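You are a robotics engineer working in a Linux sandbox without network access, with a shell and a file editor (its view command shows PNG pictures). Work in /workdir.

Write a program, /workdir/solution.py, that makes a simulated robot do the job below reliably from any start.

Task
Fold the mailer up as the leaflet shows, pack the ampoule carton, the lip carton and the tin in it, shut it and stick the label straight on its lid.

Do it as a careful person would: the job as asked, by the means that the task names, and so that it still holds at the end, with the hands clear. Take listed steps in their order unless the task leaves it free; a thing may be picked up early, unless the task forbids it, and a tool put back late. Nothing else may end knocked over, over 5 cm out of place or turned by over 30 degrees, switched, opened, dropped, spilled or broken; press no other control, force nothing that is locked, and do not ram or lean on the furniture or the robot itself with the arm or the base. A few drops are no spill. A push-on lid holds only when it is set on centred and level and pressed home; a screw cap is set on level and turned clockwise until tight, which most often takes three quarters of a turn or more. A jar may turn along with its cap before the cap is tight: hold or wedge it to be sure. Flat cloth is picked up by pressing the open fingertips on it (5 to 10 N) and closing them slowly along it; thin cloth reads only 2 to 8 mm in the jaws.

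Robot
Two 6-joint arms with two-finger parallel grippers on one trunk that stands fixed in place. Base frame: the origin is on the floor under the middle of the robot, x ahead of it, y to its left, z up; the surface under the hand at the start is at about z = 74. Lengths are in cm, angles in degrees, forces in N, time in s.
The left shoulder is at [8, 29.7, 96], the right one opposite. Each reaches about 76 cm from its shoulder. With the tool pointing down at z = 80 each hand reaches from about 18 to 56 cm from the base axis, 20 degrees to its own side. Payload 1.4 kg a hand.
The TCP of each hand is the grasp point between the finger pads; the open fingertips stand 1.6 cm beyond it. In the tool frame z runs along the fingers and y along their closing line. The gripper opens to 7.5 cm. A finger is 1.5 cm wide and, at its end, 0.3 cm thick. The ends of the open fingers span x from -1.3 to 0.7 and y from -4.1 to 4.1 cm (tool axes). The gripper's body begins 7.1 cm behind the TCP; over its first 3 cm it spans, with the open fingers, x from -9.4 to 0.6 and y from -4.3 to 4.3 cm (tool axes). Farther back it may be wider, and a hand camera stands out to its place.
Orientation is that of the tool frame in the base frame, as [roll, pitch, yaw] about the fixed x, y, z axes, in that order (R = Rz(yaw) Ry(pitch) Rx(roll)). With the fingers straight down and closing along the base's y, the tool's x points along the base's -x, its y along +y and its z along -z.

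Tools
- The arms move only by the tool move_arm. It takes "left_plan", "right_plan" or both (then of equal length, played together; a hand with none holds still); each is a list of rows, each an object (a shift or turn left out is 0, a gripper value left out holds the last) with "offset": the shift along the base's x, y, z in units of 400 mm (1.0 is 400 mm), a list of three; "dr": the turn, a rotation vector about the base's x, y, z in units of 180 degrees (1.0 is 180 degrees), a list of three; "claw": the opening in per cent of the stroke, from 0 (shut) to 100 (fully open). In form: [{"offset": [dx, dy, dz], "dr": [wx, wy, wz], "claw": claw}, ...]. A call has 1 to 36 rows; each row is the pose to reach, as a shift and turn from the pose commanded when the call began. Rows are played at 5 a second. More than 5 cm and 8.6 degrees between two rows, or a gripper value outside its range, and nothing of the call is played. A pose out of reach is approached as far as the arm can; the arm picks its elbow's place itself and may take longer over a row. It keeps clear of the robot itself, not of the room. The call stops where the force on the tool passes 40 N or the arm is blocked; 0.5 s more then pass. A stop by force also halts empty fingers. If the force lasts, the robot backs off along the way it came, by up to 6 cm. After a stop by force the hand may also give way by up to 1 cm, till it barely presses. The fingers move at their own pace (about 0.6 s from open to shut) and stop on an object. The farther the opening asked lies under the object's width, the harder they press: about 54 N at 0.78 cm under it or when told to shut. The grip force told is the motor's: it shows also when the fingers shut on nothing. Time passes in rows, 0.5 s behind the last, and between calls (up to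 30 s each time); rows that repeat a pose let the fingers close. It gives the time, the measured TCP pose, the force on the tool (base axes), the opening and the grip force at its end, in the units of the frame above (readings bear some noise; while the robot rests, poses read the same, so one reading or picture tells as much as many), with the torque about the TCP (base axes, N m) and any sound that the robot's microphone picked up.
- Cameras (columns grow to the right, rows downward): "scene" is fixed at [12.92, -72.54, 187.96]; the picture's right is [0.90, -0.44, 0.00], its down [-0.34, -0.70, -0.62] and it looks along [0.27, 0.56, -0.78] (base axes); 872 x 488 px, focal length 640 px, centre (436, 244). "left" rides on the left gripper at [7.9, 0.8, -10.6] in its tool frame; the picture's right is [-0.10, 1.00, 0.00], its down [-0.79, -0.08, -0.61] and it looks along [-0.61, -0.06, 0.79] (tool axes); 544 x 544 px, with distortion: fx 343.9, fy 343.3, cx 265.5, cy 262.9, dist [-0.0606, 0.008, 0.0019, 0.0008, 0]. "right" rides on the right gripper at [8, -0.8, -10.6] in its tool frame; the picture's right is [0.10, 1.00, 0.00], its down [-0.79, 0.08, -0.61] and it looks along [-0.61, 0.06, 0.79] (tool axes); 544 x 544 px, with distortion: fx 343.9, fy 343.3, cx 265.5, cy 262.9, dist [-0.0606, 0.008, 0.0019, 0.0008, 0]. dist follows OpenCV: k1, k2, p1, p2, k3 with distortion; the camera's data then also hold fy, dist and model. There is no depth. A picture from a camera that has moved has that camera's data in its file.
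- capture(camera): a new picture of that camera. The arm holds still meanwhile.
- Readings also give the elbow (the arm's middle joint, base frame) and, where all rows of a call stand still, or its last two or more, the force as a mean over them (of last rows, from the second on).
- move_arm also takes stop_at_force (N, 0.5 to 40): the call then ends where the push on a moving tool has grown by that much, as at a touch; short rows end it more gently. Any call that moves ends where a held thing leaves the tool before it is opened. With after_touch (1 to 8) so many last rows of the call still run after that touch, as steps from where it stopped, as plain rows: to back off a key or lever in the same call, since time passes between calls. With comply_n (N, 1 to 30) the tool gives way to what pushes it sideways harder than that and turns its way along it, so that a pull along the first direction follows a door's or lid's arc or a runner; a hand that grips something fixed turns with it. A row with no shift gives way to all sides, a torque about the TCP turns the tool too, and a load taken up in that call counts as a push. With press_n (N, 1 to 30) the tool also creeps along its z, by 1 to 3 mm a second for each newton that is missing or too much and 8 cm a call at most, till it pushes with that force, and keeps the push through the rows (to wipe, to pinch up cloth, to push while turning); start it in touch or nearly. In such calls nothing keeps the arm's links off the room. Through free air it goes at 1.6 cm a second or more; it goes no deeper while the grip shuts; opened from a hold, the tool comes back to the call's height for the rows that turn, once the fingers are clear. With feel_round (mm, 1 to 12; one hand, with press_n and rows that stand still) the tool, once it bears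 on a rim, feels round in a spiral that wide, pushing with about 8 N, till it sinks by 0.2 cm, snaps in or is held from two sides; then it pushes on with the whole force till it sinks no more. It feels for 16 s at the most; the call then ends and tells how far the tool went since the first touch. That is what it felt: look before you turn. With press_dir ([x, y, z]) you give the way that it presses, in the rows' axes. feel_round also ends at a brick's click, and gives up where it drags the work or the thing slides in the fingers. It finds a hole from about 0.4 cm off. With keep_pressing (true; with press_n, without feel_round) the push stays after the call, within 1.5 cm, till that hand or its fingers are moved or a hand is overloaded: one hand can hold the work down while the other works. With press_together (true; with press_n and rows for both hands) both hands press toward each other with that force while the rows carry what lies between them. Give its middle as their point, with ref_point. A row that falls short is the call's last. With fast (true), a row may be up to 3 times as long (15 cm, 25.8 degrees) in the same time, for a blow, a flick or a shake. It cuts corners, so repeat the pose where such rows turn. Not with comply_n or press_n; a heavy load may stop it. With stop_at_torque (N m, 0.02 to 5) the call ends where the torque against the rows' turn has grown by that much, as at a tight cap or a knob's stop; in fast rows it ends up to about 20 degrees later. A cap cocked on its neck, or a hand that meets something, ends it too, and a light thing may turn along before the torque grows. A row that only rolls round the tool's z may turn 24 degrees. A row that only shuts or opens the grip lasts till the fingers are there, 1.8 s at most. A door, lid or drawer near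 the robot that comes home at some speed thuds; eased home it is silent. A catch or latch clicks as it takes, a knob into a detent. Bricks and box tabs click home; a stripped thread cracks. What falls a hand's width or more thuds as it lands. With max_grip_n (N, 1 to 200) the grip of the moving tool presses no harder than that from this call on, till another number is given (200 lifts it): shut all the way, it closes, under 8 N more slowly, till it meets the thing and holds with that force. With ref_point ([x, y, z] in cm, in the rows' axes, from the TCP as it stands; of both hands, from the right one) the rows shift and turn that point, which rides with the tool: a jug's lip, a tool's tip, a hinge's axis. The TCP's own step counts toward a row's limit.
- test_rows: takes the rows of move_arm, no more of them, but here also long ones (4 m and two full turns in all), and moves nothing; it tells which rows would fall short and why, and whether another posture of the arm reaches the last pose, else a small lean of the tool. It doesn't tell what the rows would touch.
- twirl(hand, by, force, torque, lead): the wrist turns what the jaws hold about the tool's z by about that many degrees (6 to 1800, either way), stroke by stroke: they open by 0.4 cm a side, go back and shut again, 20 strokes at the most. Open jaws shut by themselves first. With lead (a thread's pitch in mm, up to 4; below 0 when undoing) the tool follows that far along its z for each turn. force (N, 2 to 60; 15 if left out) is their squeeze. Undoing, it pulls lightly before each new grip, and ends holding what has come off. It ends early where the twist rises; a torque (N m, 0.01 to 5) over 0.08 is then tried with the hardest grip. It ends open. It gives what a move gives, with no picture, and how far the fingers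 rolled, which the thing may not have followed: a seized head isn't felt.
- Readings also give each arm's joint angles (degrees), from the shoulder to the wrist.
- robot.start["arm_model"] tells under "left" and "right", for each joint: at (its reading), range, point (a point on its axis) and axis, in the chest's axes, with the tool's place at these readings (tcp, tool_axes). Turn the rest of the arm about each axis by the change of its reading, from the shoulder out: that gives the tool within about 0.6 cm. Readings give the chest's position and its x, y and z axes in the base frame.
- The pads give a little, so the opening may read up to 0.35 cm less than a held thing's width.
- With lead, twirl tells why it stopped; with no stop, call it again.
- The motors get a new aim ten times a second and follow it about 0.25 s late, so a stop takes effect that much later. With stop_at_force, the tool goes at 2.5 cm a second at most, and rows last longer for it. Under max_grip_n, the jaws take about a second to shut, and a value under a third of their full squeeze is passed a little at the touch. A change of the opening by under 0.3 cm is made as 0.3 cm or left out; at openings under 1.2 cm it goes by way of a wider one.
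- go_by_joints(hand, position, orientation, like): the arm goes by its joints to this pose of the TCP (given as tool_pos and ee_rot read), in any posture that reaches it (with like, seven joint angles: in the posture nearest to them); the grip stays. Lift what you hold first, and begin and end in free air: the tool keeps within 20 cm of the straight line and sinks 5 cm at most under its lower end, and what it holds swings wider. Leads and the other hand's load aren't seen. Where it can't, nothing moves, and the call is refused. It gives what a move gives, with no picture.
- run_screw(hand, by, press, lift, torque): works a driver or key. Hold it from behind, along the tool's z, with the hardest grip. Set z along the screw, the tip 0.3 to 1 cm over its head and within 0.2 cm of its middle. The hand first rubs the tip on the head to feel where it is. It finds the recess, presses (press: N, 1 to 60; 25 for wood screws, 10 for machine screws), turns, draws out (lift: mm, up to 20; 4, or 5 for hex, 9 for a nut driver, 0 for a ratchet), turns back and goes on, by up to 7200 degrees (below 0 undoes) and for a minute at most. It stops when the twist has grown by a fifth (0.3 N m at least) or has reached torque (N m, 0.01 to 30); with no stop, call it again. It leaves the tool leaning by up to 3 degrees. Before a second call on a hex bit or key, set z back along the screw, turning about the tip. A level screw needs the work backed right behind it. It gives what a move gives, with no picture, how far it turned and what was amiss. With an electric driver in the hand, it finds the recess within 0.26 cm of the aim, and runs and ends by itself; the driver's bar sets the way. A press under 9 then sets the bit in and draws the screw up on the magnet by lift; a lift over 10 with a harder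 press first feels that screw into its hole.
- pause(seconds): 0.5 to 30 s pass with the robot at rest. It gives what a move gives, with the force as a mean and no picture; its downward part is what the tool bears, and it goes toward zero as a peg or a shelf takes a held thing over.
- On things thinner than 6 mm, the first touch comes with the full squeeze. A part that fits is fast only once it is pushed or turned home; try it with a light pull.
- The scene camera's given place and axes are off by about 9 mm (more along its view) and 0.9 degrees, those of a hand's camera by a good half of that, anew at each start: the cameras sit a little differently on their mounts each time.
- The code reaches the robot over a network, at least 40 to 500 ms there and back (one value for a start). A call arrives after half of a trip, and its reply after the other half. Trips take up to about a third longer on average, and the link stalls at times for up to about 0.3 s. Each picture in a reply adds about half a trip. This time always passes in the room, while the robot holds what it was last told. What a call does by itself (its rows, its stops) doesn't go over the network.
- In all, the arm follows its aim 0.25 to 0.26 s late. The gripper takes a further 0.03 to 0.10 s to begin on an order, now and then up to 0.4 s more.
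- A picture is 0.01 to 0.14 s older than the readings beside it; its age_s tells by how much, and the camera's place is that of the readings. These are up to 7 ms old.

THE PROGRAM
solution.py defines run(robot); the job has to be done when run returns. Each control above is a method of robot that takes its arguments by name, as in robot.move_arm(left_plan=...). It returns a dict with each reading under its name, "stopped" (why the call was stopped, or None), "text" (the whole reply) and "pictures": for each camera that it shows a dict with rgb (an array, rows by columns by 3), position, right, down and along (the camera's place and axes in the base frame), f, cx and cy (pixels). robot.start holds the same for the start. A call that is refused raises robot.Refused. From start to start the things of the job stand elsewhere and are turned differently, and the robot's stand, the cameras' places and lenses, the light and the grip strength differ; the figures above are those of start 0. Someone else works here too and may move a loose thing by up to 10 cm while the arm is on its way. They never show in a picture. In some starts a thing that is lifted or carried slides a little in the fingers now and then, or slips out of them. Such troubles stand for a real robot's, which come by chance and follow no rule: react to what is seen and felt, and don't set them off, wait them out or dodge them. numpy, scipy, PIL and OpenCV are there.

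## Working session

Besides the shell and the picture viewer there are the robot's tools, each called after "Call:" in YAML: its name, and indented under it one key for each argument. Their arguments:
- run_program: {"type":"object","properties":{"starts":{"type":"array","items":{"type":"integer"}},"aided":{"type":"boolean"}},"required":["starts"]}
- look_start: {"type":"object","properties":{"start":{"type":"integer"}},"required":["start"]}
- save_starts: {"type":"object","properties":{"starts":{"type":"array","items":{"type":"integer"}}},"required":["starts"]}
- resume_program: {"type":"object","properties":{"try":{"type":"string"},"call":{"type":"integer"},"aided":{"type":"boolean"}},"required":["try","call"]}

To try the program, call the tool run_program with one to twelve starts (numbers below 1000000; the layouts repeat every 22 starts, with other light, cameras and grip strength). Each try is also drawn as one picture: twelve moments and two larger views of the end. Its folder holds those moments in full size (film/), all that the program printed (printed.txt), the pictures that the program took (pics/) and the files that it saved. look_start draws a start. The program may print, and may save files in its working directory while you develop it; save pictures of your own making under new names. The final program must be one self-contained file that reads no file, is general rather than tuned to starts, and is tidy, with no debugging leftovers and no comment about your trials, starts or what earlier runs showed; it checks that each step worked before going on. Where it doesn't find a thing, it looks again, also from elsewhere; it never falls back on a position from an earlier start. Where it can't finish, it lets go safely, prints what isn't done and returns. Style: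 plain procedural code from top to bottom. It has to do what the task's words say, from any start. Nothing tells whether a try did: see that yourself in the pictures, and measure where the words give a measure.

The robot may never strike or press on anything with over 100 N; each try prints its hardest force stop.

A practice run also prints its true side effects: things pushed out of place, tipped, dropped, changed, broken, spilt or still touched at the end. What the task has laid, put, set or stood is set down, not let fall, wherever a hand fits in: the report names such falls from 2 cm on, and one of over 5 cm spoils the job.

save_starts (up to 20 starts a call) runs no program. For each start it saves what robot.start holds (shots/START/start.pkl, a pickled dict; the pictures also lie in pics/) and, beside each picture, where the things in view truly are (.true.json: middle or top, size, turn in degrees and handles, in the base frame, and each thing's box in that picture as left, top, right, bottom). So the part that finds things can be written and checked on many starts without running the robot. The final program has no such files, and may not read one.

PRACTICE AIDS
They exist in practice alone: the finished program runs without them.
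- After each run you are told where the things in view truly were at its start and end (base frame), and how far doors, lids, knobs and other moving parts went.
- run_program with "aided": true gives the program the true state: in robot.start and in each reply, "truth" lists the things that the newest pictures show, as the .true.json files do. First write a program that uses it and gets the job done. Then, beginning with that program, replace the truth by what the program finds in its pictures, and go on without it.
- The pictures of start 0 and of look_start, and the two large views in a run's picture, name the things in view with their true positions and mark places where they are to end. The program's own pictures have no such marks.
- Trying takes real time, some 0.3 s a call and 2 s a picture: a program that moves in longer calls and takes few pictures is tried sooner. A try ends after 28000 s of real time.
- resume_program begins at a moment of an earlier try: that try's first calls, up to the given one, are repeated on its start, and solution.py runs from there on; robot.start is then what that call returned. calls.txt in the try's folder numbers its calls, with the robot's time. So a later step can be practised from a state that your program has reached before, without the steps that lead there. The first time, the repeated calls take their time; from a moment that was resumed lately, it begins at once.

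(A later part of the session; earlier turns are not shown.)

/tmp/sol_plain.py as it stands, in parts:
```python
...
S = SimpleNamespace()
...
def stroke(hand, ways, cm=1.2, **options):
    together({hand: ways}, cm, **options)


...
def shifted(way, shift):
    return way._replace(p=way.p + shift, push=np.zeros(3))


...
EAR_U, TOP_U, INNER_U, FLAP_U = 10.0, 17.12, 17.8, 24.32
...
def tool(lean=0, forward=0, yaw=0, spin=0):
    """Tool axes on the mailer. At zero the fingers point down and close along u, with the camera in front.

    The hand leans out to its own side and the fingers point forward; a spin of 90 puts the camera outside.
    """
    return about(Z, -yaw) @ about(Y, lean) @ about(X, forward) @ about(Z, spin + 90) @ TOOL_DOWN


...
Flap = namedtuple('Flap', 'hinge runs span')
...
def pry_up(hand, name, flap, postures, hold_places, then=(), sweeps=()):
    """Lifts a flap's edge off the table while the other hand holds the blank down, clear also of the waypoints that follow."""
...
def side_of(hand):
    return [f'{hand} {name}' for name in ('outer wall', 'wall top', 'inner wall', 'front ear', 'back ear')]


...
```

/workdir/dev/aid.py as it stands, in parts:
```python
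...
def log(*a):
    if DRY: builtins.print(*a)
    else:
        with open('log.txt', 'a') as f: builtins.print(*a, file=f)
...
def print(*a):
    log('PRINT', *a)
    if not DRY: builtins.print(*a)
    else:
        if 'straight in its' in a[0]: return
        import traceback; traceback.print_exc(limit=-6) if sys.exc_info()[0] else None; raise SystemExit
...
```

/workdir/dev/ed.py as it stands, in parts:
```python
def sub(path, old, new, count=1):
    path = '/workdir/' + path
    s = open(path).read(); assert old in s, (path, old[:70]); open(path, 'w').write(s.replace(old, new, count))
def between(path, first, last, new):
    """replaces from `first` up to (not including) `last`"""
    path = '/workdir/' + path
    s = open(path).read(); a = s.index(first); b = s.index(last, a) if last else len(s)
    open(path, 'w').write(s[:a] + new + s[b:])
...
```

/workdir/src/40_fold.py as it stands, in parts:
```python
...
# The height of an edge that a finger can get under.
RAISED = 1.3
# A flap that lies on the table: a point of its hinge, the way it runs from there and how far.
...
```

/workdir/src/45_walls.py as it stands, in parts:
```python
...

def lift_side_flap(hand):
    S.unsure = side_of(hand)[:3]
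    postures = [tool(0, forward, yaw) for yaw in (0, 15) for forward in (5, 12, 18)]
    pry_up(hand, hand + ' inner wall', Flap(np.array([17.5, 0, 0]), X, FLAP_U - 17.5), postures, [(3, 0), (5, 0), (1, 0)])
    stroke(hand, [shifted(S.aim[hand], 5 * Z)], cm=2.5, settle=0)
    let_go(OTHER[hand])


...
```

```bash
cd /workdir && awk '/== 159_build_left/,/== 281/' runs/085_start105/log.txt | grep -E "roll_side|TEXT|fit" | tail -52 | cut -c1-220 | sed -e 's/ fw:[0-9]*//; s/ rfe:[0-9]*//; s/ rbe:[0-9]*//; s/roll_side l tip//' | cut -c1-150; for s in 101 107 111 103; do echo $s; awk '/== .*_build_left/,/== .*build_right/' runs/085_start$s/log.txt | grep -E "roll_side|click" | head -17 | sed -e 's/ fw:[0-9]*//; s/ rfe:[0-9]*//; s/ rbe:[0-9]*//; s/roll_side l tip//' | cut -c1-140; done
```

```text
   fit r ok sh 0.62 st 0.00 n625 cam 0.1 0.1 M 38.7 -7.8 -90 (d 0.1 0.1 0.0) bw:-2/0
   fit r ok sh 0.54 st 0.01 n428 cam 0.0 0.0 M 38.6 -7.9 -91 (d 0.1 0.0 -0.6) bw:21/24
   fit l ok sh 0.66 st 0.01 n490 cam 0.2 0.1 M 38.9 -7.6 -89 (d 0.4 0.4 1.8)
#228  23.7 3.4 0.2 err 1.4 0.2 -0.5 F 7 1 2 g0.0 | 38.6,-8.2,-91 t0 bw:84 liw:7 lwT:2
#229  8.9 4.6 4.2 err -0.8 1.4 2.2 F 5 -3 5 g1.41 | 38.7,-8.3,-91 t0 lbe:93 lfe:93 liw:94 low:91 lwT:76
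#230  9.2 4.6 4.2 err -0.8 1.4 2.2 F -3 2 2 g0.85 | 38.7,-8.4,-91 t0 lbe:90 lfe:90 liw:110 low:90 lwT:70
#231  8.9 3.4 2.1 err -0.8 0.2 0.7 F 1 2 9 g1.51 | 38.7,-8.3,-91 t0 lbe:89 lfe:89 liw:102 low:90 lwT:72
#232  9.3 3.6 2.2 err -0.7 0.4 0.8 F -3 3 2 g1.02 | 38.7,-8.3,-91 t0 lbe:90 lfe:90 liw:109 low:90 lwT:69
#233  9.6 3.0 1.5 err -0.4 -0.2 0.1 F -3 1 24 g1.0 | 38.7,-8.3,-91 t0 lbe:90 lfe:90 liw:109 low:90 lwT:69
#234  9.4 2.9 1.4 err -0.3 -0.3 0.0 F 2 -1 26 g1.4 | 38.7,-8.3,-91 t0 lbe:90 lfe:90 liw:109 low:90 lwT:70
#235  9.5 3.0 1.5 err -0.4 -0.2 0.1 F -2 2 22 g0.97 | 38.7,-8.3,-91 t0 lbe:90 lfe:90 liw:110 low:90 lwT:69
#236  9.6 3.0 1.5 err -0.4 -0.2 0.1 F -2 1 21 g0.89 | 38.7,-8.3,-91 t0 lbe:90 lfe:90 liw:109 low:90 lwT:71
#237  9.1 3.3 2.1 err -0.6 0.1 0.7 F 3 0 4 g1.53 | 38.7,-8.3,-91 t0 lbe:90 lfe:90 liw:107 low:90 lwT:70
#238  9.4 3.5 2.2 err -0.6 0.3 0.8 F -3 1 2 g0.89 | 38.7,-8.3,-91 t0 lbe:90 lfe:90 liw:113 low:90 lwT:67
#239  9.6 2.9 1.5 err -0.4 -0.3 0.1 F -1 -0 25 g0.89 | 38.7,-8.3,-91 t0 lbe:90 lfe:90 liw:111 low:90 lwT:69
#240  9.3 2.9 1.5 err -0.5 -0.3 0.1 F 4 -1 26 g1.4 | 38.7,-8.3,-91 t0 lbe:90 lfe:90 liw:109 low:90 lwT:70
   TEXT stopped in row 3 (left hand): the held thing left the tool; the commanded pose is now the measured one [] [2.1, -1.1, 0.8] [0.2, 0.0, -0.1]
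#242  9.7 2.8 1.0 err -0.2 -0.4 -0.4 F 1 -3 26 g0.85 | 38.7,-8.3,-91 t0 lbe:90 lfe:90 liw:109 low:90 lwT:71
#243  9.8 2.8 1.0 err -0.2 -0.4 -0.4 F 2 -3 27 g0.87 | 38.7,-8.3,-91 t0 lbe:90 lfe:90 liw:109 low:90 lwT:71
#244  9.2 3.3 2.0 err -1.0 0.1 0.6 F 4 -1 8 g1.53 | 38.7,-8.3,-91 t0 lbe:90 lfe:90 liw:107 low:90 lwT:70
#245  9.7 2.6 0.9 err -0.6 -0.6 -0.5 F 2 -1 32 g1.56 | 38.7,-8.3,-91 t0 lbe:91 lfe:91 liw:108 low:90 lwT:69
#246  9.3 3.0 1.5 err -0.3 -0.2 0.1 F -3 -0 25 g1.5 | 38.7,-8.3,-91 t0 lbe:90 lfe:90 liw:106 low:90 lwT:71
#247  9.3 3.6 2.2 err -0.6 0.4 0.2 F -1 1 -1 g0.85 | 38.7,-8.3,-91 t0 lbe:90 lfe:90 liw:111 low:90 lwT:69
#248  9.2 3.5 2.1 err -0.6 0.3 0.1 F 1 -1 0 g1.38 | 38.7,-8.3,-91 t0 lbe:90 lfe:90 liw:106 low:90 lwT:70
   TEXT stopped in row 3 (left hand): the held thing left the tool; the commanded pose is now the measured one [] [-0.4, -0.3, -0.5] [0.1, -0.4, 0.9]
#250  9.5 3.4 2.2 err -0.5 0.2 0.2 F -4 4 -3 g1.27 | 38.6,-8.2,-91 t0 lbe:90 lfe:90 liw:109 low:90 lwT:68
#251  9.9 2.5 1.0 err -0.1 -0.7 -0.4 F 4 -4 27 g1.09 | 38.6,-8.2,-91 t0 lbe:91 lfe:91 liw:110 low:90 lwT:69
#252  9.3 3.2 2.0 err -0.4 0.0 0.6 F 2 -1 4 g1.6 | 38.6,-8.2,-91 t0 lbe:90 lfe:90 liw:109 low:90 lwT:70
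#253  9.4 3.3 2.0 err -0.5 0.1 0.6 F -2 2 3 g1.08 | 38.6,-8.2,-91 t0 lbe:90 lfe:90 liw:109 low:90 lwT:69
#254  9.9 2.5 1.0 err -0.1 -0.7 -0.4 F -1 -0 27 g1.06 | 38.6,-8.2,-91 t0 lbe:90 lfe:90 liw:109 low:90 lwT:69
#255  9.6 2.6 1.1 err -0.2 -0.6 -0.3 F 4 -2 27 g1.45 | 38.6,-8.2,-91 t0 lbe:90 lfe:90 liw:108 low:90 lwT:70
#256  9.7 2.7 1.4 err -0.3 -0.5 -0.0 F -0 -0 26 g1.03 | 38.6,-8.2,-91 t0 lbe:91 lfe:91 liw:110 low:90 lwT:69
   TEXT stopped in row 2 (left hand): the force on the tool passed its limit at 40 N (the readings are from after the stop); the commanded pose is now
#258  9.7 2.7 1.2 err -0.3 -0.5 -0.2 F -4 3 25 g0.87 | 38.7,-8.3,-91 t0 lbe:90 lfe:90 liw:112 low:90 lwT:68
#259  9.0 3.3 2.0 err -0.7 0.1 0.6 F 2 -0 8 g1.53 | 38.7,-8.3,-91 t0 lbe:91 lfe:90 liw:103 low:90 lwT:71
#260  9.2 3.4 2.0 err -0.8 0.2 0.6 F -3 2 7 g1.29 | 38.7,-8.3,-91 t0 lbe:92 lfe:92 liw:106 low:90 lwT:69
#261  9.6 2.7 1.0 err -0.3 -0.5 -0.4 F 0 -3 29 g1.27 | 38.7,-8.3,-91 t0 lbe:92 lfe:92 liw:106 low:90 lwT:69
#262  9.7 2.7 1.0 err -0.1 -0.5 -0.4 F 3 -5 29 g1.41 | 38.7,-8.3,-91 t0 lbe:91 lfe:91 liw:108 low:90 lwT:69
#263  9.6 2.8 1.1 err -0.3 -0.4 -0.3 F 0 2 26 g1.06 | 38.7,-8.3,-91 t0 lbe:91 lfe:91 liw:109 low:90 lwT:69
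#264  9.7 2.8 1.1 err -0.3 -0.4 -0.3 F 1 1 26 g0.97 | 38.7,-8.3,-91 t0 lbe:91 lfe:91 liw:110 low:90 lwT:69
#265  9.4 3.3 2.0 err -0.8 0.1 0.6 F 4 -2 9 g1.51 | 38.7,-8.3,-91 t0 lbe:91 lfe:91 liw:110 low:90 lwT:69
#266  9.9 2.6 1.0 err -0.3 -0.6 -0.4 F 3 -2 33 g1.54 | 38.7,-8.3,-91 t0 lbe:91 lfe:91 liw:110 low:90 lwT:69
#267  9.5 2.9 1.4 err -0.2 -0.3 -0.0 F -1 -2 26 g1.47 | 38.7,-8.3,-91 t0 lbe:90 lfe:90 liw:109 low:90 lwT:70
#268  9.4 3.6 2.2 err -0.6 0.4 0.2 F -6 2 -2 g0.85 | 38.7,-8.3,-91 t0 lbe:90 lfe:90 liw:112 low:90 lwT:68
#269  9.2 3.4 2.1 err -0.5 0.2 0.1 F 0 0 2 g1.38 | 38.7,-8.3,-91 t0 lbe:90 lfe:90 liw:106 low:90 lwT:70
   TEXT stopped in row 3 (left hand): the held thing left the tool; the commanded pose is now the measured one [] [-2.1, 1.9, 1.2] [-1.5, -2.0, 1.2]
#271  9.5 3.4 2.2 err -0.5 0.2 0.2 F -3 2 -0 g0.94 | 38.6,-8.2,-91 t0 lbe:90 lfe:90 liw:110 low:90 lwT:70
   TEXT  ['heard: click, click'] [-2.2, 1.9, 27.1] [0.2, 0.1, 12.5]
#272  9.9 2.6 0.8 err -0.1 -0.6 -0.6 F 2 -2 27 g0.96 | 38.6,-8.2,-91 t0 lbe:90 lfe:90 liw:94 low:90 lwT:87
#273  10.0 2.4 0.8 err -0.2 -0.8 -0.6 F 2 -0 29 g1.98 | 38.6,-8.2,-91 t0 lbe:91 lfe:91 liw:90 low:90 lwT:90
#274  9.3 3.3 1.8 err -0.4 0.1 0.4 F -2 -0 6 g1.4 | 38.6,-8.2,-91 t0 lbe:90 lfe:90 liw:89 low:90 lwT:90
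   fit r ok sh 0.56 st 0.00 n322 cam 0.1 0.2 M 38.5 -7.9 -91 (d -0.2 0.3 -0.3) bw:84/86/90
101
#243  22.3 3.4 0.5 err -0.0 0.2 -0.2 F 3 2 -1 g0.0 | 37.7,-7.4,-100 t0 bw:89 liw:18 lwT:6
#244  9.1 4.8 3.7 err -0.6 1.6 1.7 F -2 1 2 g1.7 | 37.7,-7.5,-100 t0 lbe:92 lfe:91 liw:85 low:90 lwT:82
#245  9.4 4.9 3.7 err -0.6 1.7 1.7 F -3 5 2 g0.86 | 37.7,-7.5,-100 t0 lbe:90 lfe:90 liw:110 low:90 lwT:70
#246  9.0 3.7 1.9 err -0.7 0.5 0.5 F 2 0 10 g1.56 | 37.7,-7.5,-100 t0 lbe:90 lfe:90 liw:101 low:90 lwT:72
#247  9.3 3.9 2.1 err -0.7 0.7 0.7 F -1 2 5 g1.42 | 37.7,-7.5,-100 t0 lbe:90 lfe:90 liw:103 low:90 lwT:70
#248  9.3 3.1 1.3 err -0.7 -0.1 -0.1 F 1 -1 23 g1.42 | 37.7,-7.5,-100 t0 lbe:90 lfe:90 liw:103 low:90 lwT:71
#249  9.1 3.3 1.5 err -0.7 0.1 0.1 F 2 -3 23 g1.39 | 37.7,-7.5,-100 t0 lbe:90 lfe:90 liw:109 low:90 lwT:70
#250  9.5 3.2 1.3 err -0.4 -0.0 -0.1 F -2 3 19 g0.86 | 37.7,-7.5,-100 t0 lbe:90 lfe:90 liw:109 low:90 lwT:71
#251  9.5 3.1 1.3 err -0.5 -0.1 -0.1 F -2 2 21 g0.89 | 37.7,-7.5,-100 t0 lbe:90 lfe:90 liw:108 low:90 lwT:72
#252  9.3 3.7 2.1 err -0.4 0.5 0.7 F 3 -1 4 g1.49 | 37.7,-7.5,-100 t0 lbe:90 lfe:90 liw:109 low:90 lwT:70
#253  9.5 3.9 2.2 err -0.4 0.7 0.8 F -1 1 4 g0.86 | 37.7,-7.5,-100 t0 lbe:90 lfe:90 liw:110 low:90 lwT:70
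#254  9.5 3.1 1.3 err -0.4 -0.1 -0.1 F -1 -1 23 g0.86 | 37.7,-7.5,-100 t0 lbe:90 lfe:90 liw:110 low:90 lwT:70
#255  9.2 3.2 1.5 err -0.6 0.0 0.1 F 2 -2 23 g1.37 | 37.7,-7.5,-100 t0 lbe:90 lfe:90 liw:109 low:90 lwT:70
#256  9.5 3.1 1.4 err -0.4 -0.1 -0.0 F -2 0 22 g1.01 | 37.7,-7.5,-100 t0 lbe:90 lfe:90 liw:110 low:90 lwT:69
#258  9.4 3.1 1.2 err -0.6 -0.1 -0.2 F 1 -1 25 g0.89 | 37.7,-7.5,-100 t0 lbe:90 lfe:90 liw:110 low:90 lwT:70
   TEXT  ['heard: click, click'] [-2.1, 3.7, 6.4] [-0.8, -0.4, 13.5]
#259  9.6 3.4 1.9 err -0.7 0.2 0.5 F 3 -3 6 g1.51 | 37.7,-7.5,-100 t0 lbe:90 lfe:90 liw:93 low:90 lwT:86
107
#210  22.5 3.0 0.2 err 0.2 -0.2 -0.4 F 2 0 1 g0.0 | 37.9,-9.1,-92 t0 bw:88 liw:16 lwT:6
#211  9.2 4.7 3.6 err -0.5 1.5 1.6 F -0 -0 1 g1.72 | 38.0,-9.2,-93 t0 lbe:91 lfe:90 liw:84 low:89 lwT:83
#212  9.5 4.7 3.6 err -0.5 1.5 1.6 F -3 3 1 g0.86 | 38.0,-9.2,-93 t0 lbe:90 lfe:90 liw:111 low:90 lwT:70
#213  9.2 3.8 2.0 err -0.5 0.6 0.6 F 1 1 10 g1.44 | 38.0,-9.2,-93 t0 lbe:90 lfe:90 liw:102 low:90 lwT:71
#214  9.4 3.9 2.1 err -0.6 0.7 0.7 F -3 3 3 g1.4 | 38.0,-9.2,-93 t0 lbe:90 lfe:90 liw:103 low:90 lwT:71
#215  9.8 3.4 1.4 err -0.2 0.2 0.0 F 1 -0 24 g1.4 | 38.0,-9.2,-93 t0 lbe:90 lfe:90 liw:103 low:90 lwT:72
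#216  9.5 3.5 1.5 err -0.2 0.3 0.1 F 3 -3 25 g1.44 | 38.0,-9.2,-93 t0 lbe:90 lfe:90 liw:107 low:90 lwT:70
#217  9.8 3.5 1.5 err -0.2 0.3 0.1 F 1 -0 22 g1.13 | 38.0,-9.2,-93 t0 lbe:91 lfe:91 liw:108 low:90 lwT:69
#218  9.8 3.5 1.5 err -0.2 0.3 0.1 F -0 0 22 g1.09 | 38.0,-9.2,-93 t0 lbe:91 lfe:91 liw:108 low:90 lwT:69
#219  9.3 3.9 2.2 err -0.4 0.7 0.8 F 3 -0 4 g1.44 | 38.0,-9.2,-93 t0 lbe:90 lfe:90 liw:108 low:90 lwT:70
#220  9.6 4.0 2.1 err -0.4 0.8 0.7 F -4 4 4 g1.01 | 38.0,-9.2,-93 t0 lbe:90 lfe:90 liw:109 low:90 lwT:69
#221  10.0 3.4 1.3 err 0.0 0.2 -0.1 F 0 -1 25 g1.01 | 38.0,-9.2,-93 t0 lbe:90 lfe:90 liw:109 low:90 lwT:69
#222  9.6 3.4 1.6 err -0.1 0.2 0.2 F 3 -3 25 g1.4 | 38.0,-9.2,-93 t0 lbe:90 lfe:90 liw:109 low:90 lwT:70
#224  10.1 3.4 1.1 err 0.1 0.2 -0.3 F 3 -2 25 g0.86 | 38.0,-9.2,-93 t0 lbe:90 lfe:90 liw:102 low:90 lwT:78
#225  10.1 3.4 1.2 err 0.1 0.2 -0.2 F 3 -2 25 g0.9 | 38.0,-9.2,-93 t0 lbe:90 lfe:90 liw:101 low:90 lwT:80
   TEXT  ['heard: click, click'] [-1.1, 4.0, 6.0] [0.2, -2.0, 11.7]
#226  9.8 3.5 1.9 err -0.4 0.3 0.5 F 4 -1 6 g1.48 | 38.0,-9.2,-93 t0 lbe:90 lfe:90 liw:96 low:90 lwT:84
111
#217  22.7 3.2 0.2 err 0.4 -0.0 -0.4 F 3 -2 2 g0.0 | 38.6,-10.7,-91 t0 bw:89 liw:13 lwT:8
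#218  9.4 4.5 3.9 err -0.3 1.3 1.9 F -2 1 3 g1.73 | 38.6,-10.8,-91 t0 lbe:93 lfe:91 liw:82 low:90 lwT:84
#219  9.5 4.6 4.0 err -0.5 1.4 2.0 F 0 -0 3 g1.22 | 38.7,-10.8,-91 t0 lbe:92 lfe:91 liw:102 low:90 lwT:71
#220  9.3 3.7 2.1 err -0.4 0.5 0.7 F 3 -1 10 g1.63 | 38.7,-10.8,-91 t0 lbe:90 lfe:90 liw:97 low:90 lwT:75
#221  9.5 4.0 2.3 err -0.5 0.8 0.9 F -3 1 4 g1.62 | 38.7,-10.8,-91 t0 lbe:90 lfe:90 liw:97 low:89 lwT:75
#222  9.8 3.4 1.5 err -0.2 0.2 0.1 F 1 -2 26 g1.63 | 38.7,-10.8,-91 t0 lbe:90 lfe:90 liw:97 low:90 lwT:74
#223  9.6 3.5 1.6 err -0.2 0.3 0.2 F 6 -3 25 g1.49 | 38.7,-10.8,-91 t0 lbe:90 lfe:90 liw:102 low:90 lwT:71
#224  10.0 3.4 1.6 err -0.0 0.2 0.2 F -1 2 22 g1.06 | 38.7,-10.8,-91 t0 lbe:90 lfe:90 liw:109 low:90 lwT:69
#225  10.0 3.4 1.6 err 0.0 0.2 0.2 F -2 0 23 g0.98 | 38.7,-10.8,-91 t0 lbe:90 lfe:90 liw:110 low:90 lwT:69
#226  9.4 3.7 2.1 err -0.3 0.5 0.7 F 1 0 5 g1.47 | 38.7,-10.8,-91 t0 lbe:91 lfe:90 liw:110 low:90 lwT:69
#227  9.8 3.9 2.2 err -0.2 0.7 0.8 F -5 3 3 g0.91 | 38.7,-10.8,-91 t0 lbe:90 lfe:90 liw:110 low:90 lwT:70
#228  10.1 3.3 1.4 err 0.1 0.1 0.0 F -1 -1 23 g0.91 | 38.7,-10.8,-91 t0 lbe:90 lfe:90 liw:104 low:90 lwT:76
   TEXT  ['heard: click, click'] [-1.0, 1.7, 23.3] [0.9, -0.6, 9.7]
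#229  9.8 3.3 1.3 err 0.1 0.1 -0.1 F 2 -1 23 g1.41 | 38.7,-10.8,-91 t0 lbe:90 lfe:90 liw:90 low:90 lwT:90
#230  10.2 2.9 0.8 err 0.0 -0.3 -0.6 F 3 1 26 g2.02 | 38.7,-10.8,-91 t0 lbe:90 lfe:90 liw:86 low:90 lwT:95
#231  9.6 3.9 1.9 err -0.1 0.7 0.5 F -2 1 4 g1.42 | 38.7,-10.8,-91 t0 lbe:90 lfe:90 liw:86 low:90 lwT:93
103
#242  23.3 3.5 0.5 err 1.0 0.3 -0.1 F 4 2 -3 g0.0 | 38.2,-2.9,-103 t0 bw:89 liw:10 lwT:6
#244  9.3 4.6 3.5 err -0.4 1.4 1.5 F -2 3 1 g1.5 | 38.1,-3.0,-102 t0 lbe:90 lfe:90 liw:102 low:89 lwT:70
#245  9.6 4.7 3.5 err -0.4 1.5 1.5 F -3 4 1 g0.85 | 38.1,-3.1,-102 t0 lbe:90 lfe:90 liw:111 low:90 lwT:69
#246  9.2 3.6 2.0 err -0.5 0.4 0.6 F 2 -0 12 g1.55 | 38.1,-3.1,-102 t0 lbe:92 lfe:91 liw:104 low:90 lwT:70
#247  9.5 3.8 2.1 err -0.5 0.6 0.7 F -2 3 5 g1.3 | 38.1,-3.1,-102 t0 lbe:91 lfe:91 liw:105 low:90 lwT:70
#248  9.5 2.9 1.1 err -0.5 -0.3 -0.3 F 0 -2 25 g1.27 | 38.1,-3.1,-102 t0 lbe:90 lfe:90 liw:105 low:90 lwT:70
#249  9.2 3.0 1.3 err -0.6 -0.2 -0.1 F 2 -3 26 g1.43 | 38.1,-3.1,-102 t0 lbe:90 lfe:90 liw:107 low:90 lwT:70
#250  9.5 3.0 1.4 err -0.5 -0.2 0.0 F 1 -3 25 g1.07 | 38.1,-3.1,-102 t0 lbe:91 lfe:90 liw:109 low:90 lwT:69
#251  9.6 3.0 1.4 err -0.4 -0.2 0.0 F -0 -0 24 g0.88 | 38.1,-3.0,-102 t0 lbe:90 lfe:90 liw:110 low:90 lwT:70
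#252  9.3 3.7 2.1 err -0.4 0.5 0.7 F 0 2 4 g1.48 | 38.1,-3.0,-102 t0 lbe:90 lfe:90 liw:109 low:90 lwT:70
#253  9.7 3.8 2.2 err -0.3 0.6 0.8 F -3 2 1 g0.9 | 38.1,-3.0,-102 t0 lbe:90 lfe:90 liw:110 low:90 lwT:70
#254  9.6 3.1 1.4 err -0.4 -0.1 0.0 F 1 -1 21 g0.9 | 38.1,-3.0,-102 t0 lbe:90 lfe:90 liw:102 low:90 lwT:78
   TEXT  ['heard: click, click'] [-0.2, 0.8, 21.2] [-1.1, -1.2, 11.9]
#255  9.3 3.1 1.4 err -0.5 -0.1 -0.0 F 1 -0 21 g1.4 | 38.1,-3.0,-102 t0 lbe:90 lfe:91 liw:93 low:90 lwT:87
#256  9.7 2.7 0.9 err -0.5 -0.5 -0.5 F 1 -1 25 g2.02 | 38.1,-3.0,-102 t0 lbe:90 lfe:90 liw:86 low:90 lwT:95
#257  9.5 3.7 1.8 err -0.2 0.5 0.4 F 0 -1 5 g1.43 | 38.1,-3.0,-102 t0 lbe:90 lfe:90 liw:86 low:90 lwT:93
```

```bash
cd /workdir && sed -n 1,200p dev/aid.py | grep -n "def angles" -A12; cat > dev/seat.py <<'E'
import sys,re,glob
rows=[]
for d in sorted(sum((glob.glob('runs/'+a) for a in sys.argv[1:]),[])):
    T=open(d+'/log.txt').read()
    for sec in re.split(r'\n(?===)',T):
        m=re.match(r'== \d+_build_(l|r)',sec)
        if not m: continue
        h=m[1]; out=[]; click=False
        for l in sec.split('\n'):
            if 'click' in l and 'TEXT' in l: click=True
            k=re.match(r'#\d+ roll_side . tip (\S+) (\S+) (\S+) err .* F (\S+) (\S+) (\S+) g(\S+)',l)
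            if k:
                g=lambda n:(re.search(h+n+r':([-\d.]+)',l) or [0,'?'])[1]
                out.append(f"{'*' if click else ''}{k[7]}/{k[6]}N/{g('iw')}+{g('wT')}")
                if click: break
        print(d[5:],h,len(out),' '.join(out[2:][-9:]))
E
python3 dev/seat.py '080_*' '085_*'
```

```text
15:def angles(r):
16-    d = {t['name'].replace('mailer ', ''): t for t in r.get('truth') or []}
17-    m = d.get('mailer')
18-    return (f"{m['centre'][0]},{m['centre'][1]},{m['yaw']:.0f} t{m.get('tilt')} " if m else '') + ' '.join(short(n) + ':%.0f' % t['now'] for n, t in sorted(d.items()) if 'now' in t and abs(t['now']) > 1.5)
19-class Spy:
20-    def __init__(self, robot): self.r = robot; self.start = robot.start; self.n = 0; self.Refused = robot.Refused; self.looks = []
21-    def move_arm(self, **kw):
22-        r = self.r.move_arm(**kw); self.n += 1; note(r)
23-        extra = [l for l in r['text'].split('\n') if l and not l.startswith(('left_', 'right_', 'left joints allow', 'right joints allow', 'time_s', 'chest', 'truth', 'stops so'))]
24-        if extra or r['stopped']: log('   TEXT', (r['stopped'] or '')[:170], [e[:150] for e in extra if not e.startswith('stopped')], r['left_ft_force'], r['right_ft_force'])
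25-        return r
26-    def capture(self, camera):
27-        r = self.r.capture(camera=camera); self.n += 1; note(r)
080_start10 l 7 0.84/2N/111+69 1.56/11N/102+71 0.88/3N/103+77 0.88/23N/103+78 *1.36/24N/90+90
080_start10 r 7 1.44/3N/93+76 1.68/10N/98+73 1.68/4N/97+74 1.68/26N/97+75 *1.36/28N/88+91
080_start12 l 4 0.88/2N/106+74 *1.55/11N/93+88
080_start12 r 7 0.85/2N/110+70 1.54/10N/103+71 1.36/3N/104+70 1.36/25N/104+71 *1.4/24N/89+91
080_start16 l 13 1.25/2N/106+70 1.25/22N/106+70 1.37/23N/109+70 1.06/22N/110+69 0.89/21N/110+70 1.54/3N/109+70 0.89/-0N/105+75 0.89/22N/105+75 *1.37/21N/90+89
080_start16 r 4 1.3/3N/100+72 *1.44/11N/97+82
080_start18 l 4 0.87/1N/109+72 *1.56/10N/94+86
080_start18 r 10 1.48/4N/91+77 1.82/11N/93+76 1.84/4N/92+77 1.84/26N/92+77 1.61/27N/99+73 1.16/24N/108+69 0.87/23N/107+73 *1.52/4N/93+87
080_start19 l 13 1.25/2N/106+69 1.24/24N/106+69 1.39/25N/107+70 1.04/25N/109+69 0.99/25N/110+69 1.51/3N/105+69 0.91/2N/108+72 0.92/23N/106+75 *1.41/23N/97+82
080_start19 r 4 0.87/3N/108+72 *1.58/10N/90+90
080_start2 l 7 0.86/3N/109+71 1.49/11N/102+72 1.39/4N/104+71 1.39/26N/104+71 *1.39/25N/89+91
080_start2 r 7 1.22/4N/103+71 1.57/12N/97+74 1.57/4N/97+75 1.58/23N/98+74 *1.39/25N/88+91
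080_start20 l 7 1.54/2N/86+81 1.49/18N/88+80 1.56/10N/87+80 1.68/24N/95+76 *1.37/25N/88+92
080_start20 r 8 1.42/4N/96+74 1.66/12N/97+74 1.68/4N/96+75 1.68/26N/96+75 1.54/25N/101+72 *0.98/25N/91+89
080_start3 l 7 0.86/3N/109+71 1.54/10N/104+70 1.02/3N/110+69 0.99/24N/110+69 *1.38/24N/88+92
080_start3 r 7 0.85/3N/109+71 1.54/13N/109+69 0.88/6N/109+71 0.9/28N/102+78 *1.41/27N/88+91
080_start4 l 10 0.85/-0N/108+72 1.56/13N/103+71 1.38/4N/104+70 1.38/24N/104+71 1.45/26N/108+70 1.08/25N/109+69 0.87/23N/108+72 *1.45/3N/93+86
080_start4 r 10 1.33/5N/96+74 1.73/10N/96+75 1.73/3N/95+76 1.73/22N/95+76 1.31/26N/107+69 0.85/23N/104+76 0.87/21N/104+76 *1.52/7N/90+89
080_start6 l 4 0.87/4N/108+72 *1.55/10N/91+90
080_start6 r 4 0.87/3N/107+74 *1.52/10N/90+90
080_start8 l 27 0.86/-4N/110+70 1.41/-3N/109+66 0.9/-3N/113+67 0.93/25N/109+71 1.63/3N/107+70 0.9/2N/111+69 0.93/27N/107+73 1.41/25N/101+78 *0.96/24N/99+81
080_start8 r 7 1.54/4N/92+77 1.5/15N/94+76 1.54/8N/94+76 1.57/23N/99+74 *1.38/26N/89+91
080_start9 l 12 1.66/14N/82+85 1.66/8N/82+85 1.92/27N/90+79 1.74/28N/95+75 1.41/26N/102+71 1.15/25N/107+69 1.52/5N/106+70 0.96/2N/110+69 *0.96/28N/91+89
080_start9 r 10 0.81/1N/122+57 1.52/12N/115+58 0.93/4N/116+64 0.93/26N/109+71 1.44/26N/109+69 1.04/26N/110+69 0.89/26N/106+74 *1.52/6N/99+80
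085_start100 l 10 0.91/1N/110+69 1.58/11N/102+71 1.46/2N/102+72 1.46/25N/102+72 1.44/26N/106+70 1.08/24N/109+69 0.89/22N/107+73 *1.49/3N/96+83
085_start100 r 10 1.2/1N/103+71 1.66/10N/94+77 1.63/3N/95+76 1.68/23N/96+76 1.39/27N/109+70 0.84/25N/108+72 0.86/26N/108+72 *1.54/3N/90+89
085_start101 l 16 0.86/19N/109+71 0.89/21N/108+72 1.49/4N/109+70 0.86/4N/110+70 0.86/23N/110+70 1.37/23N/109+70 1.01/22N/110+69 0.89/25N/110+70 *1.51/6N/93+86
085_start101 r 10 0.86/3N/110+70 1.39/13N/105+70 1.39/5N/105+70 1.39/25N/105+70 1.46/26N/108+70 1.08/24N/109+69 0.89/24N/107+73 *1.49/7N/94+86
085_start102 l 7 1.2/3N/102+71 1.6/10N/98+74 1.6/3N/98+74 1.6/20N/98+74 *1.4/23N/90+90
085_start102 r 4 0.88/2N/108+72 *1.52/12N/92+88
085_start103 l 13 1.3/5N/105+70 1.27/25N/105+70 1.43/26N/107+70 1.07/25N/109+69 0.88/24N/110+70 1.48/4N/109+70 0.9/1N/110+70 0.9/21N/102+78 *1.4/21N/93+87
085_start103 r 6 0.85/2N/109+71 1.55/12N/110+69 0.93/3N/101+79 *0.95/23N/92+88
085_start104 l 10 1.25/1N/101+72 1.68/10N/98+73 1.65/1N/97+75 1.65/22N/97+75 1.45/26N/106+70 1.06/26N/109+69 0.89/25N/106+74 *1.52/4N/97+83
085_start104 r 10 1.22/4N/102+71 1.49/11N/107+70 1.02/4N/109+69 1.02/25N/109+69 1.42/24N/109+70 0.99/21N/109+69 0.89/20N/107+74 *1.55/4N/94+85
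085_start105 l 41 1.06/26N/109+69 0.97/26N/110+69 1.51/9N/110+69 1.54/33N/110+69 1.47/26N/109+70 0.85/-2N/112+68 1.38/2N/106+70 0.94/-0N/110+70 *0.96/27N/94+87
085_start105 r 42 0.45/19N/?+6 1.45/3N/6+6 1.48/26N/6+6 1.45/18N/?+6 0.2/-1N/?+6 1.4/-2N/?+6 1.0/-4N/?+6 1.02/26N/6+6 1.32/3N/?+6
085_start105 r 6 3.44/24N/4+22 3.44/34N/2+25 3.92/24N/5+25 4.33/6N/12+22
085_start105 r 10 0.85/2N/110+70 1.45/10N/102+72 1.43/2N/103+71 1.43/22N/103+71 1.43/23N/108+70 1.06/21N/109+69 0.87/20N/107+73 *1.54/3N/97+83
085_start106 l 4 0.86/2N/111+69 *1.58/11N/93+87
085_start106 r 4 0.86/4N/107+73 *1.52/9N/94+85
085_start107 l 16 1.13/22N/108+69 1.09/22N/108+69 1.44/4N/108+70 1.01/4N/109+69 1.01/25N/109+69 1.4/25N/109+70 0.86/25N/102+78 0.9/25N/101+80 *1.48/6N/96+84
085_start107 r 4 0.86/2N/106+74 *1.56/10N/91+90
085_start108 l 6 0.86/1N/110+70 1.53/10N/104+70 0.94/2N/110+70 *0.94/21N/91+90
085_start108 r 10 0.86/4N/111+69 1.51/10N/102+72 1.43/5N/103+72 1.43/26N/103+72 1.4/26N/109+70 1.07/23N/110+69 0.88/22N/108+73 *1.53/4N/93+87
085_start109 l 10 1.37/3N/98+73 1.68/11N/97+74 1.71/4N/96+75 1.71/24N/96+75 1.32/28N/106+70 1.18/27N/107+69 0.87/26N/109+71 *1.46/6N/96+83
085_start109 r 7 1.23/3N/101+72 1.65/12N/97+74 1.65/4N/98+74 1.65/25N/97+74 *1.43/27N/89+91
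085_start110 l 4 0.87/1N/110+71 *1.5/11N/97+83
085_start110 r 4 0.87/3N/109+71 *1.56/9N/92+88
085_start111 l 13 1.62/4N/97+75 1.63/26N/97+74 1.49/25N/102+71 1.06/22N/109+69 0.98/23N/110+69 1.47/5N/110+69 0.91/3N/110+70 0.91/23N/104+76 *1.41/23N/90+90
085_start111 r 4 0.86/1N/106+74 *1.54/10N/93+87
```

```bash
cd /workdir && cat dev/ed.py && python3 - <<'E'
import sys; sys.path.insert(0,'dev')
from ed import *
sub(F,"RAISED = 1.3","RAISED = 1.5")
between(W,"def lift_side_flap(hand):","    stroke(hand, [shifted(S.aim[hand], 5 * Z)], cm=2.5, settle=0)",
'''SIDE_FLAP = Flap(np.array([17.5, 0, 0]), X, FLAP_U - 17.5)
SIDE_FLAP_POSTURES = [tool(0, forward, yaw) for yaw in (0, 15) for forward in (5, 12, 18)]


def lift_side_flap(hand):
    S.unsure = side_of(hand)[:3]
    pry_up(hand, hand + ' inner wall', SIDE_FLAP, SIDE_FLAP_POSTURES, [(3, 0), (5, 0), (1, 0)])
''')
E
sed -n 36,56p src/45_walls.py
```

```text
def sub(path, old, new, count=1):
    path = '/workdir/' + path
    s = open(path).read(); assert old in s, (path, old[:70]); open(path, 'w').write(s.replace(old, new, count))
def between(path, first, last, new):
    """replaces from `first` up to (not including) `last`"""
    path = '/workdir/' + path
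    s = open(path).read(); a = s.index(first); b = s.index(last, a) if last else len(s)
    open(path, 'w').write(s[:a] + new + s[b:])
A, M, V, L, F, W, P, D, B, R = ('src/' + n + '.py' for n in '10_arm 20_mailer 30_vision 35_look 40_fold 45_walls 50_pack 55_lid 60_label 70_run'.split())
    let_go(OTHER[hand])


SIDE_FLAP = Flap(np.array([17.5, 0, 0]), X, FLAP_U - 17.5)
SIDE_FLAP_POSTURES = [tool(0, forward, yaw) for yaw in (0, 15) for forward in (5, 12, 18)]


def lift_side_flap(hand):
    S.unsure = side_of(hand)[:3]
    pry_up(hand, hand + ' inner wall', SIDE_FLAP, SIDE_FLAP_POSTURES, [(3, 0), (5, 0), (1, 0)])
    stroke(hand, [shifted(S.aim[hand], 5 * Z)], cm=2.5, settle=0)
    let_go(OTHER[hand])


# The hand that rolls a side wall keeps at this place along it, with its fingers tilted forward, clear of the lid's wing.
ROLL_V, ROLL_TILT = 3.2, 45


def roll_ways(hand, tilt):
    """The shut fingers raise the side flap; then one holds the outer wall while the other leads the inner wall down."""
    flap = Flap(np.array([FLOOR_U, ROLL_V, 0]), X, FLAP_U - FLOOR_U)
```

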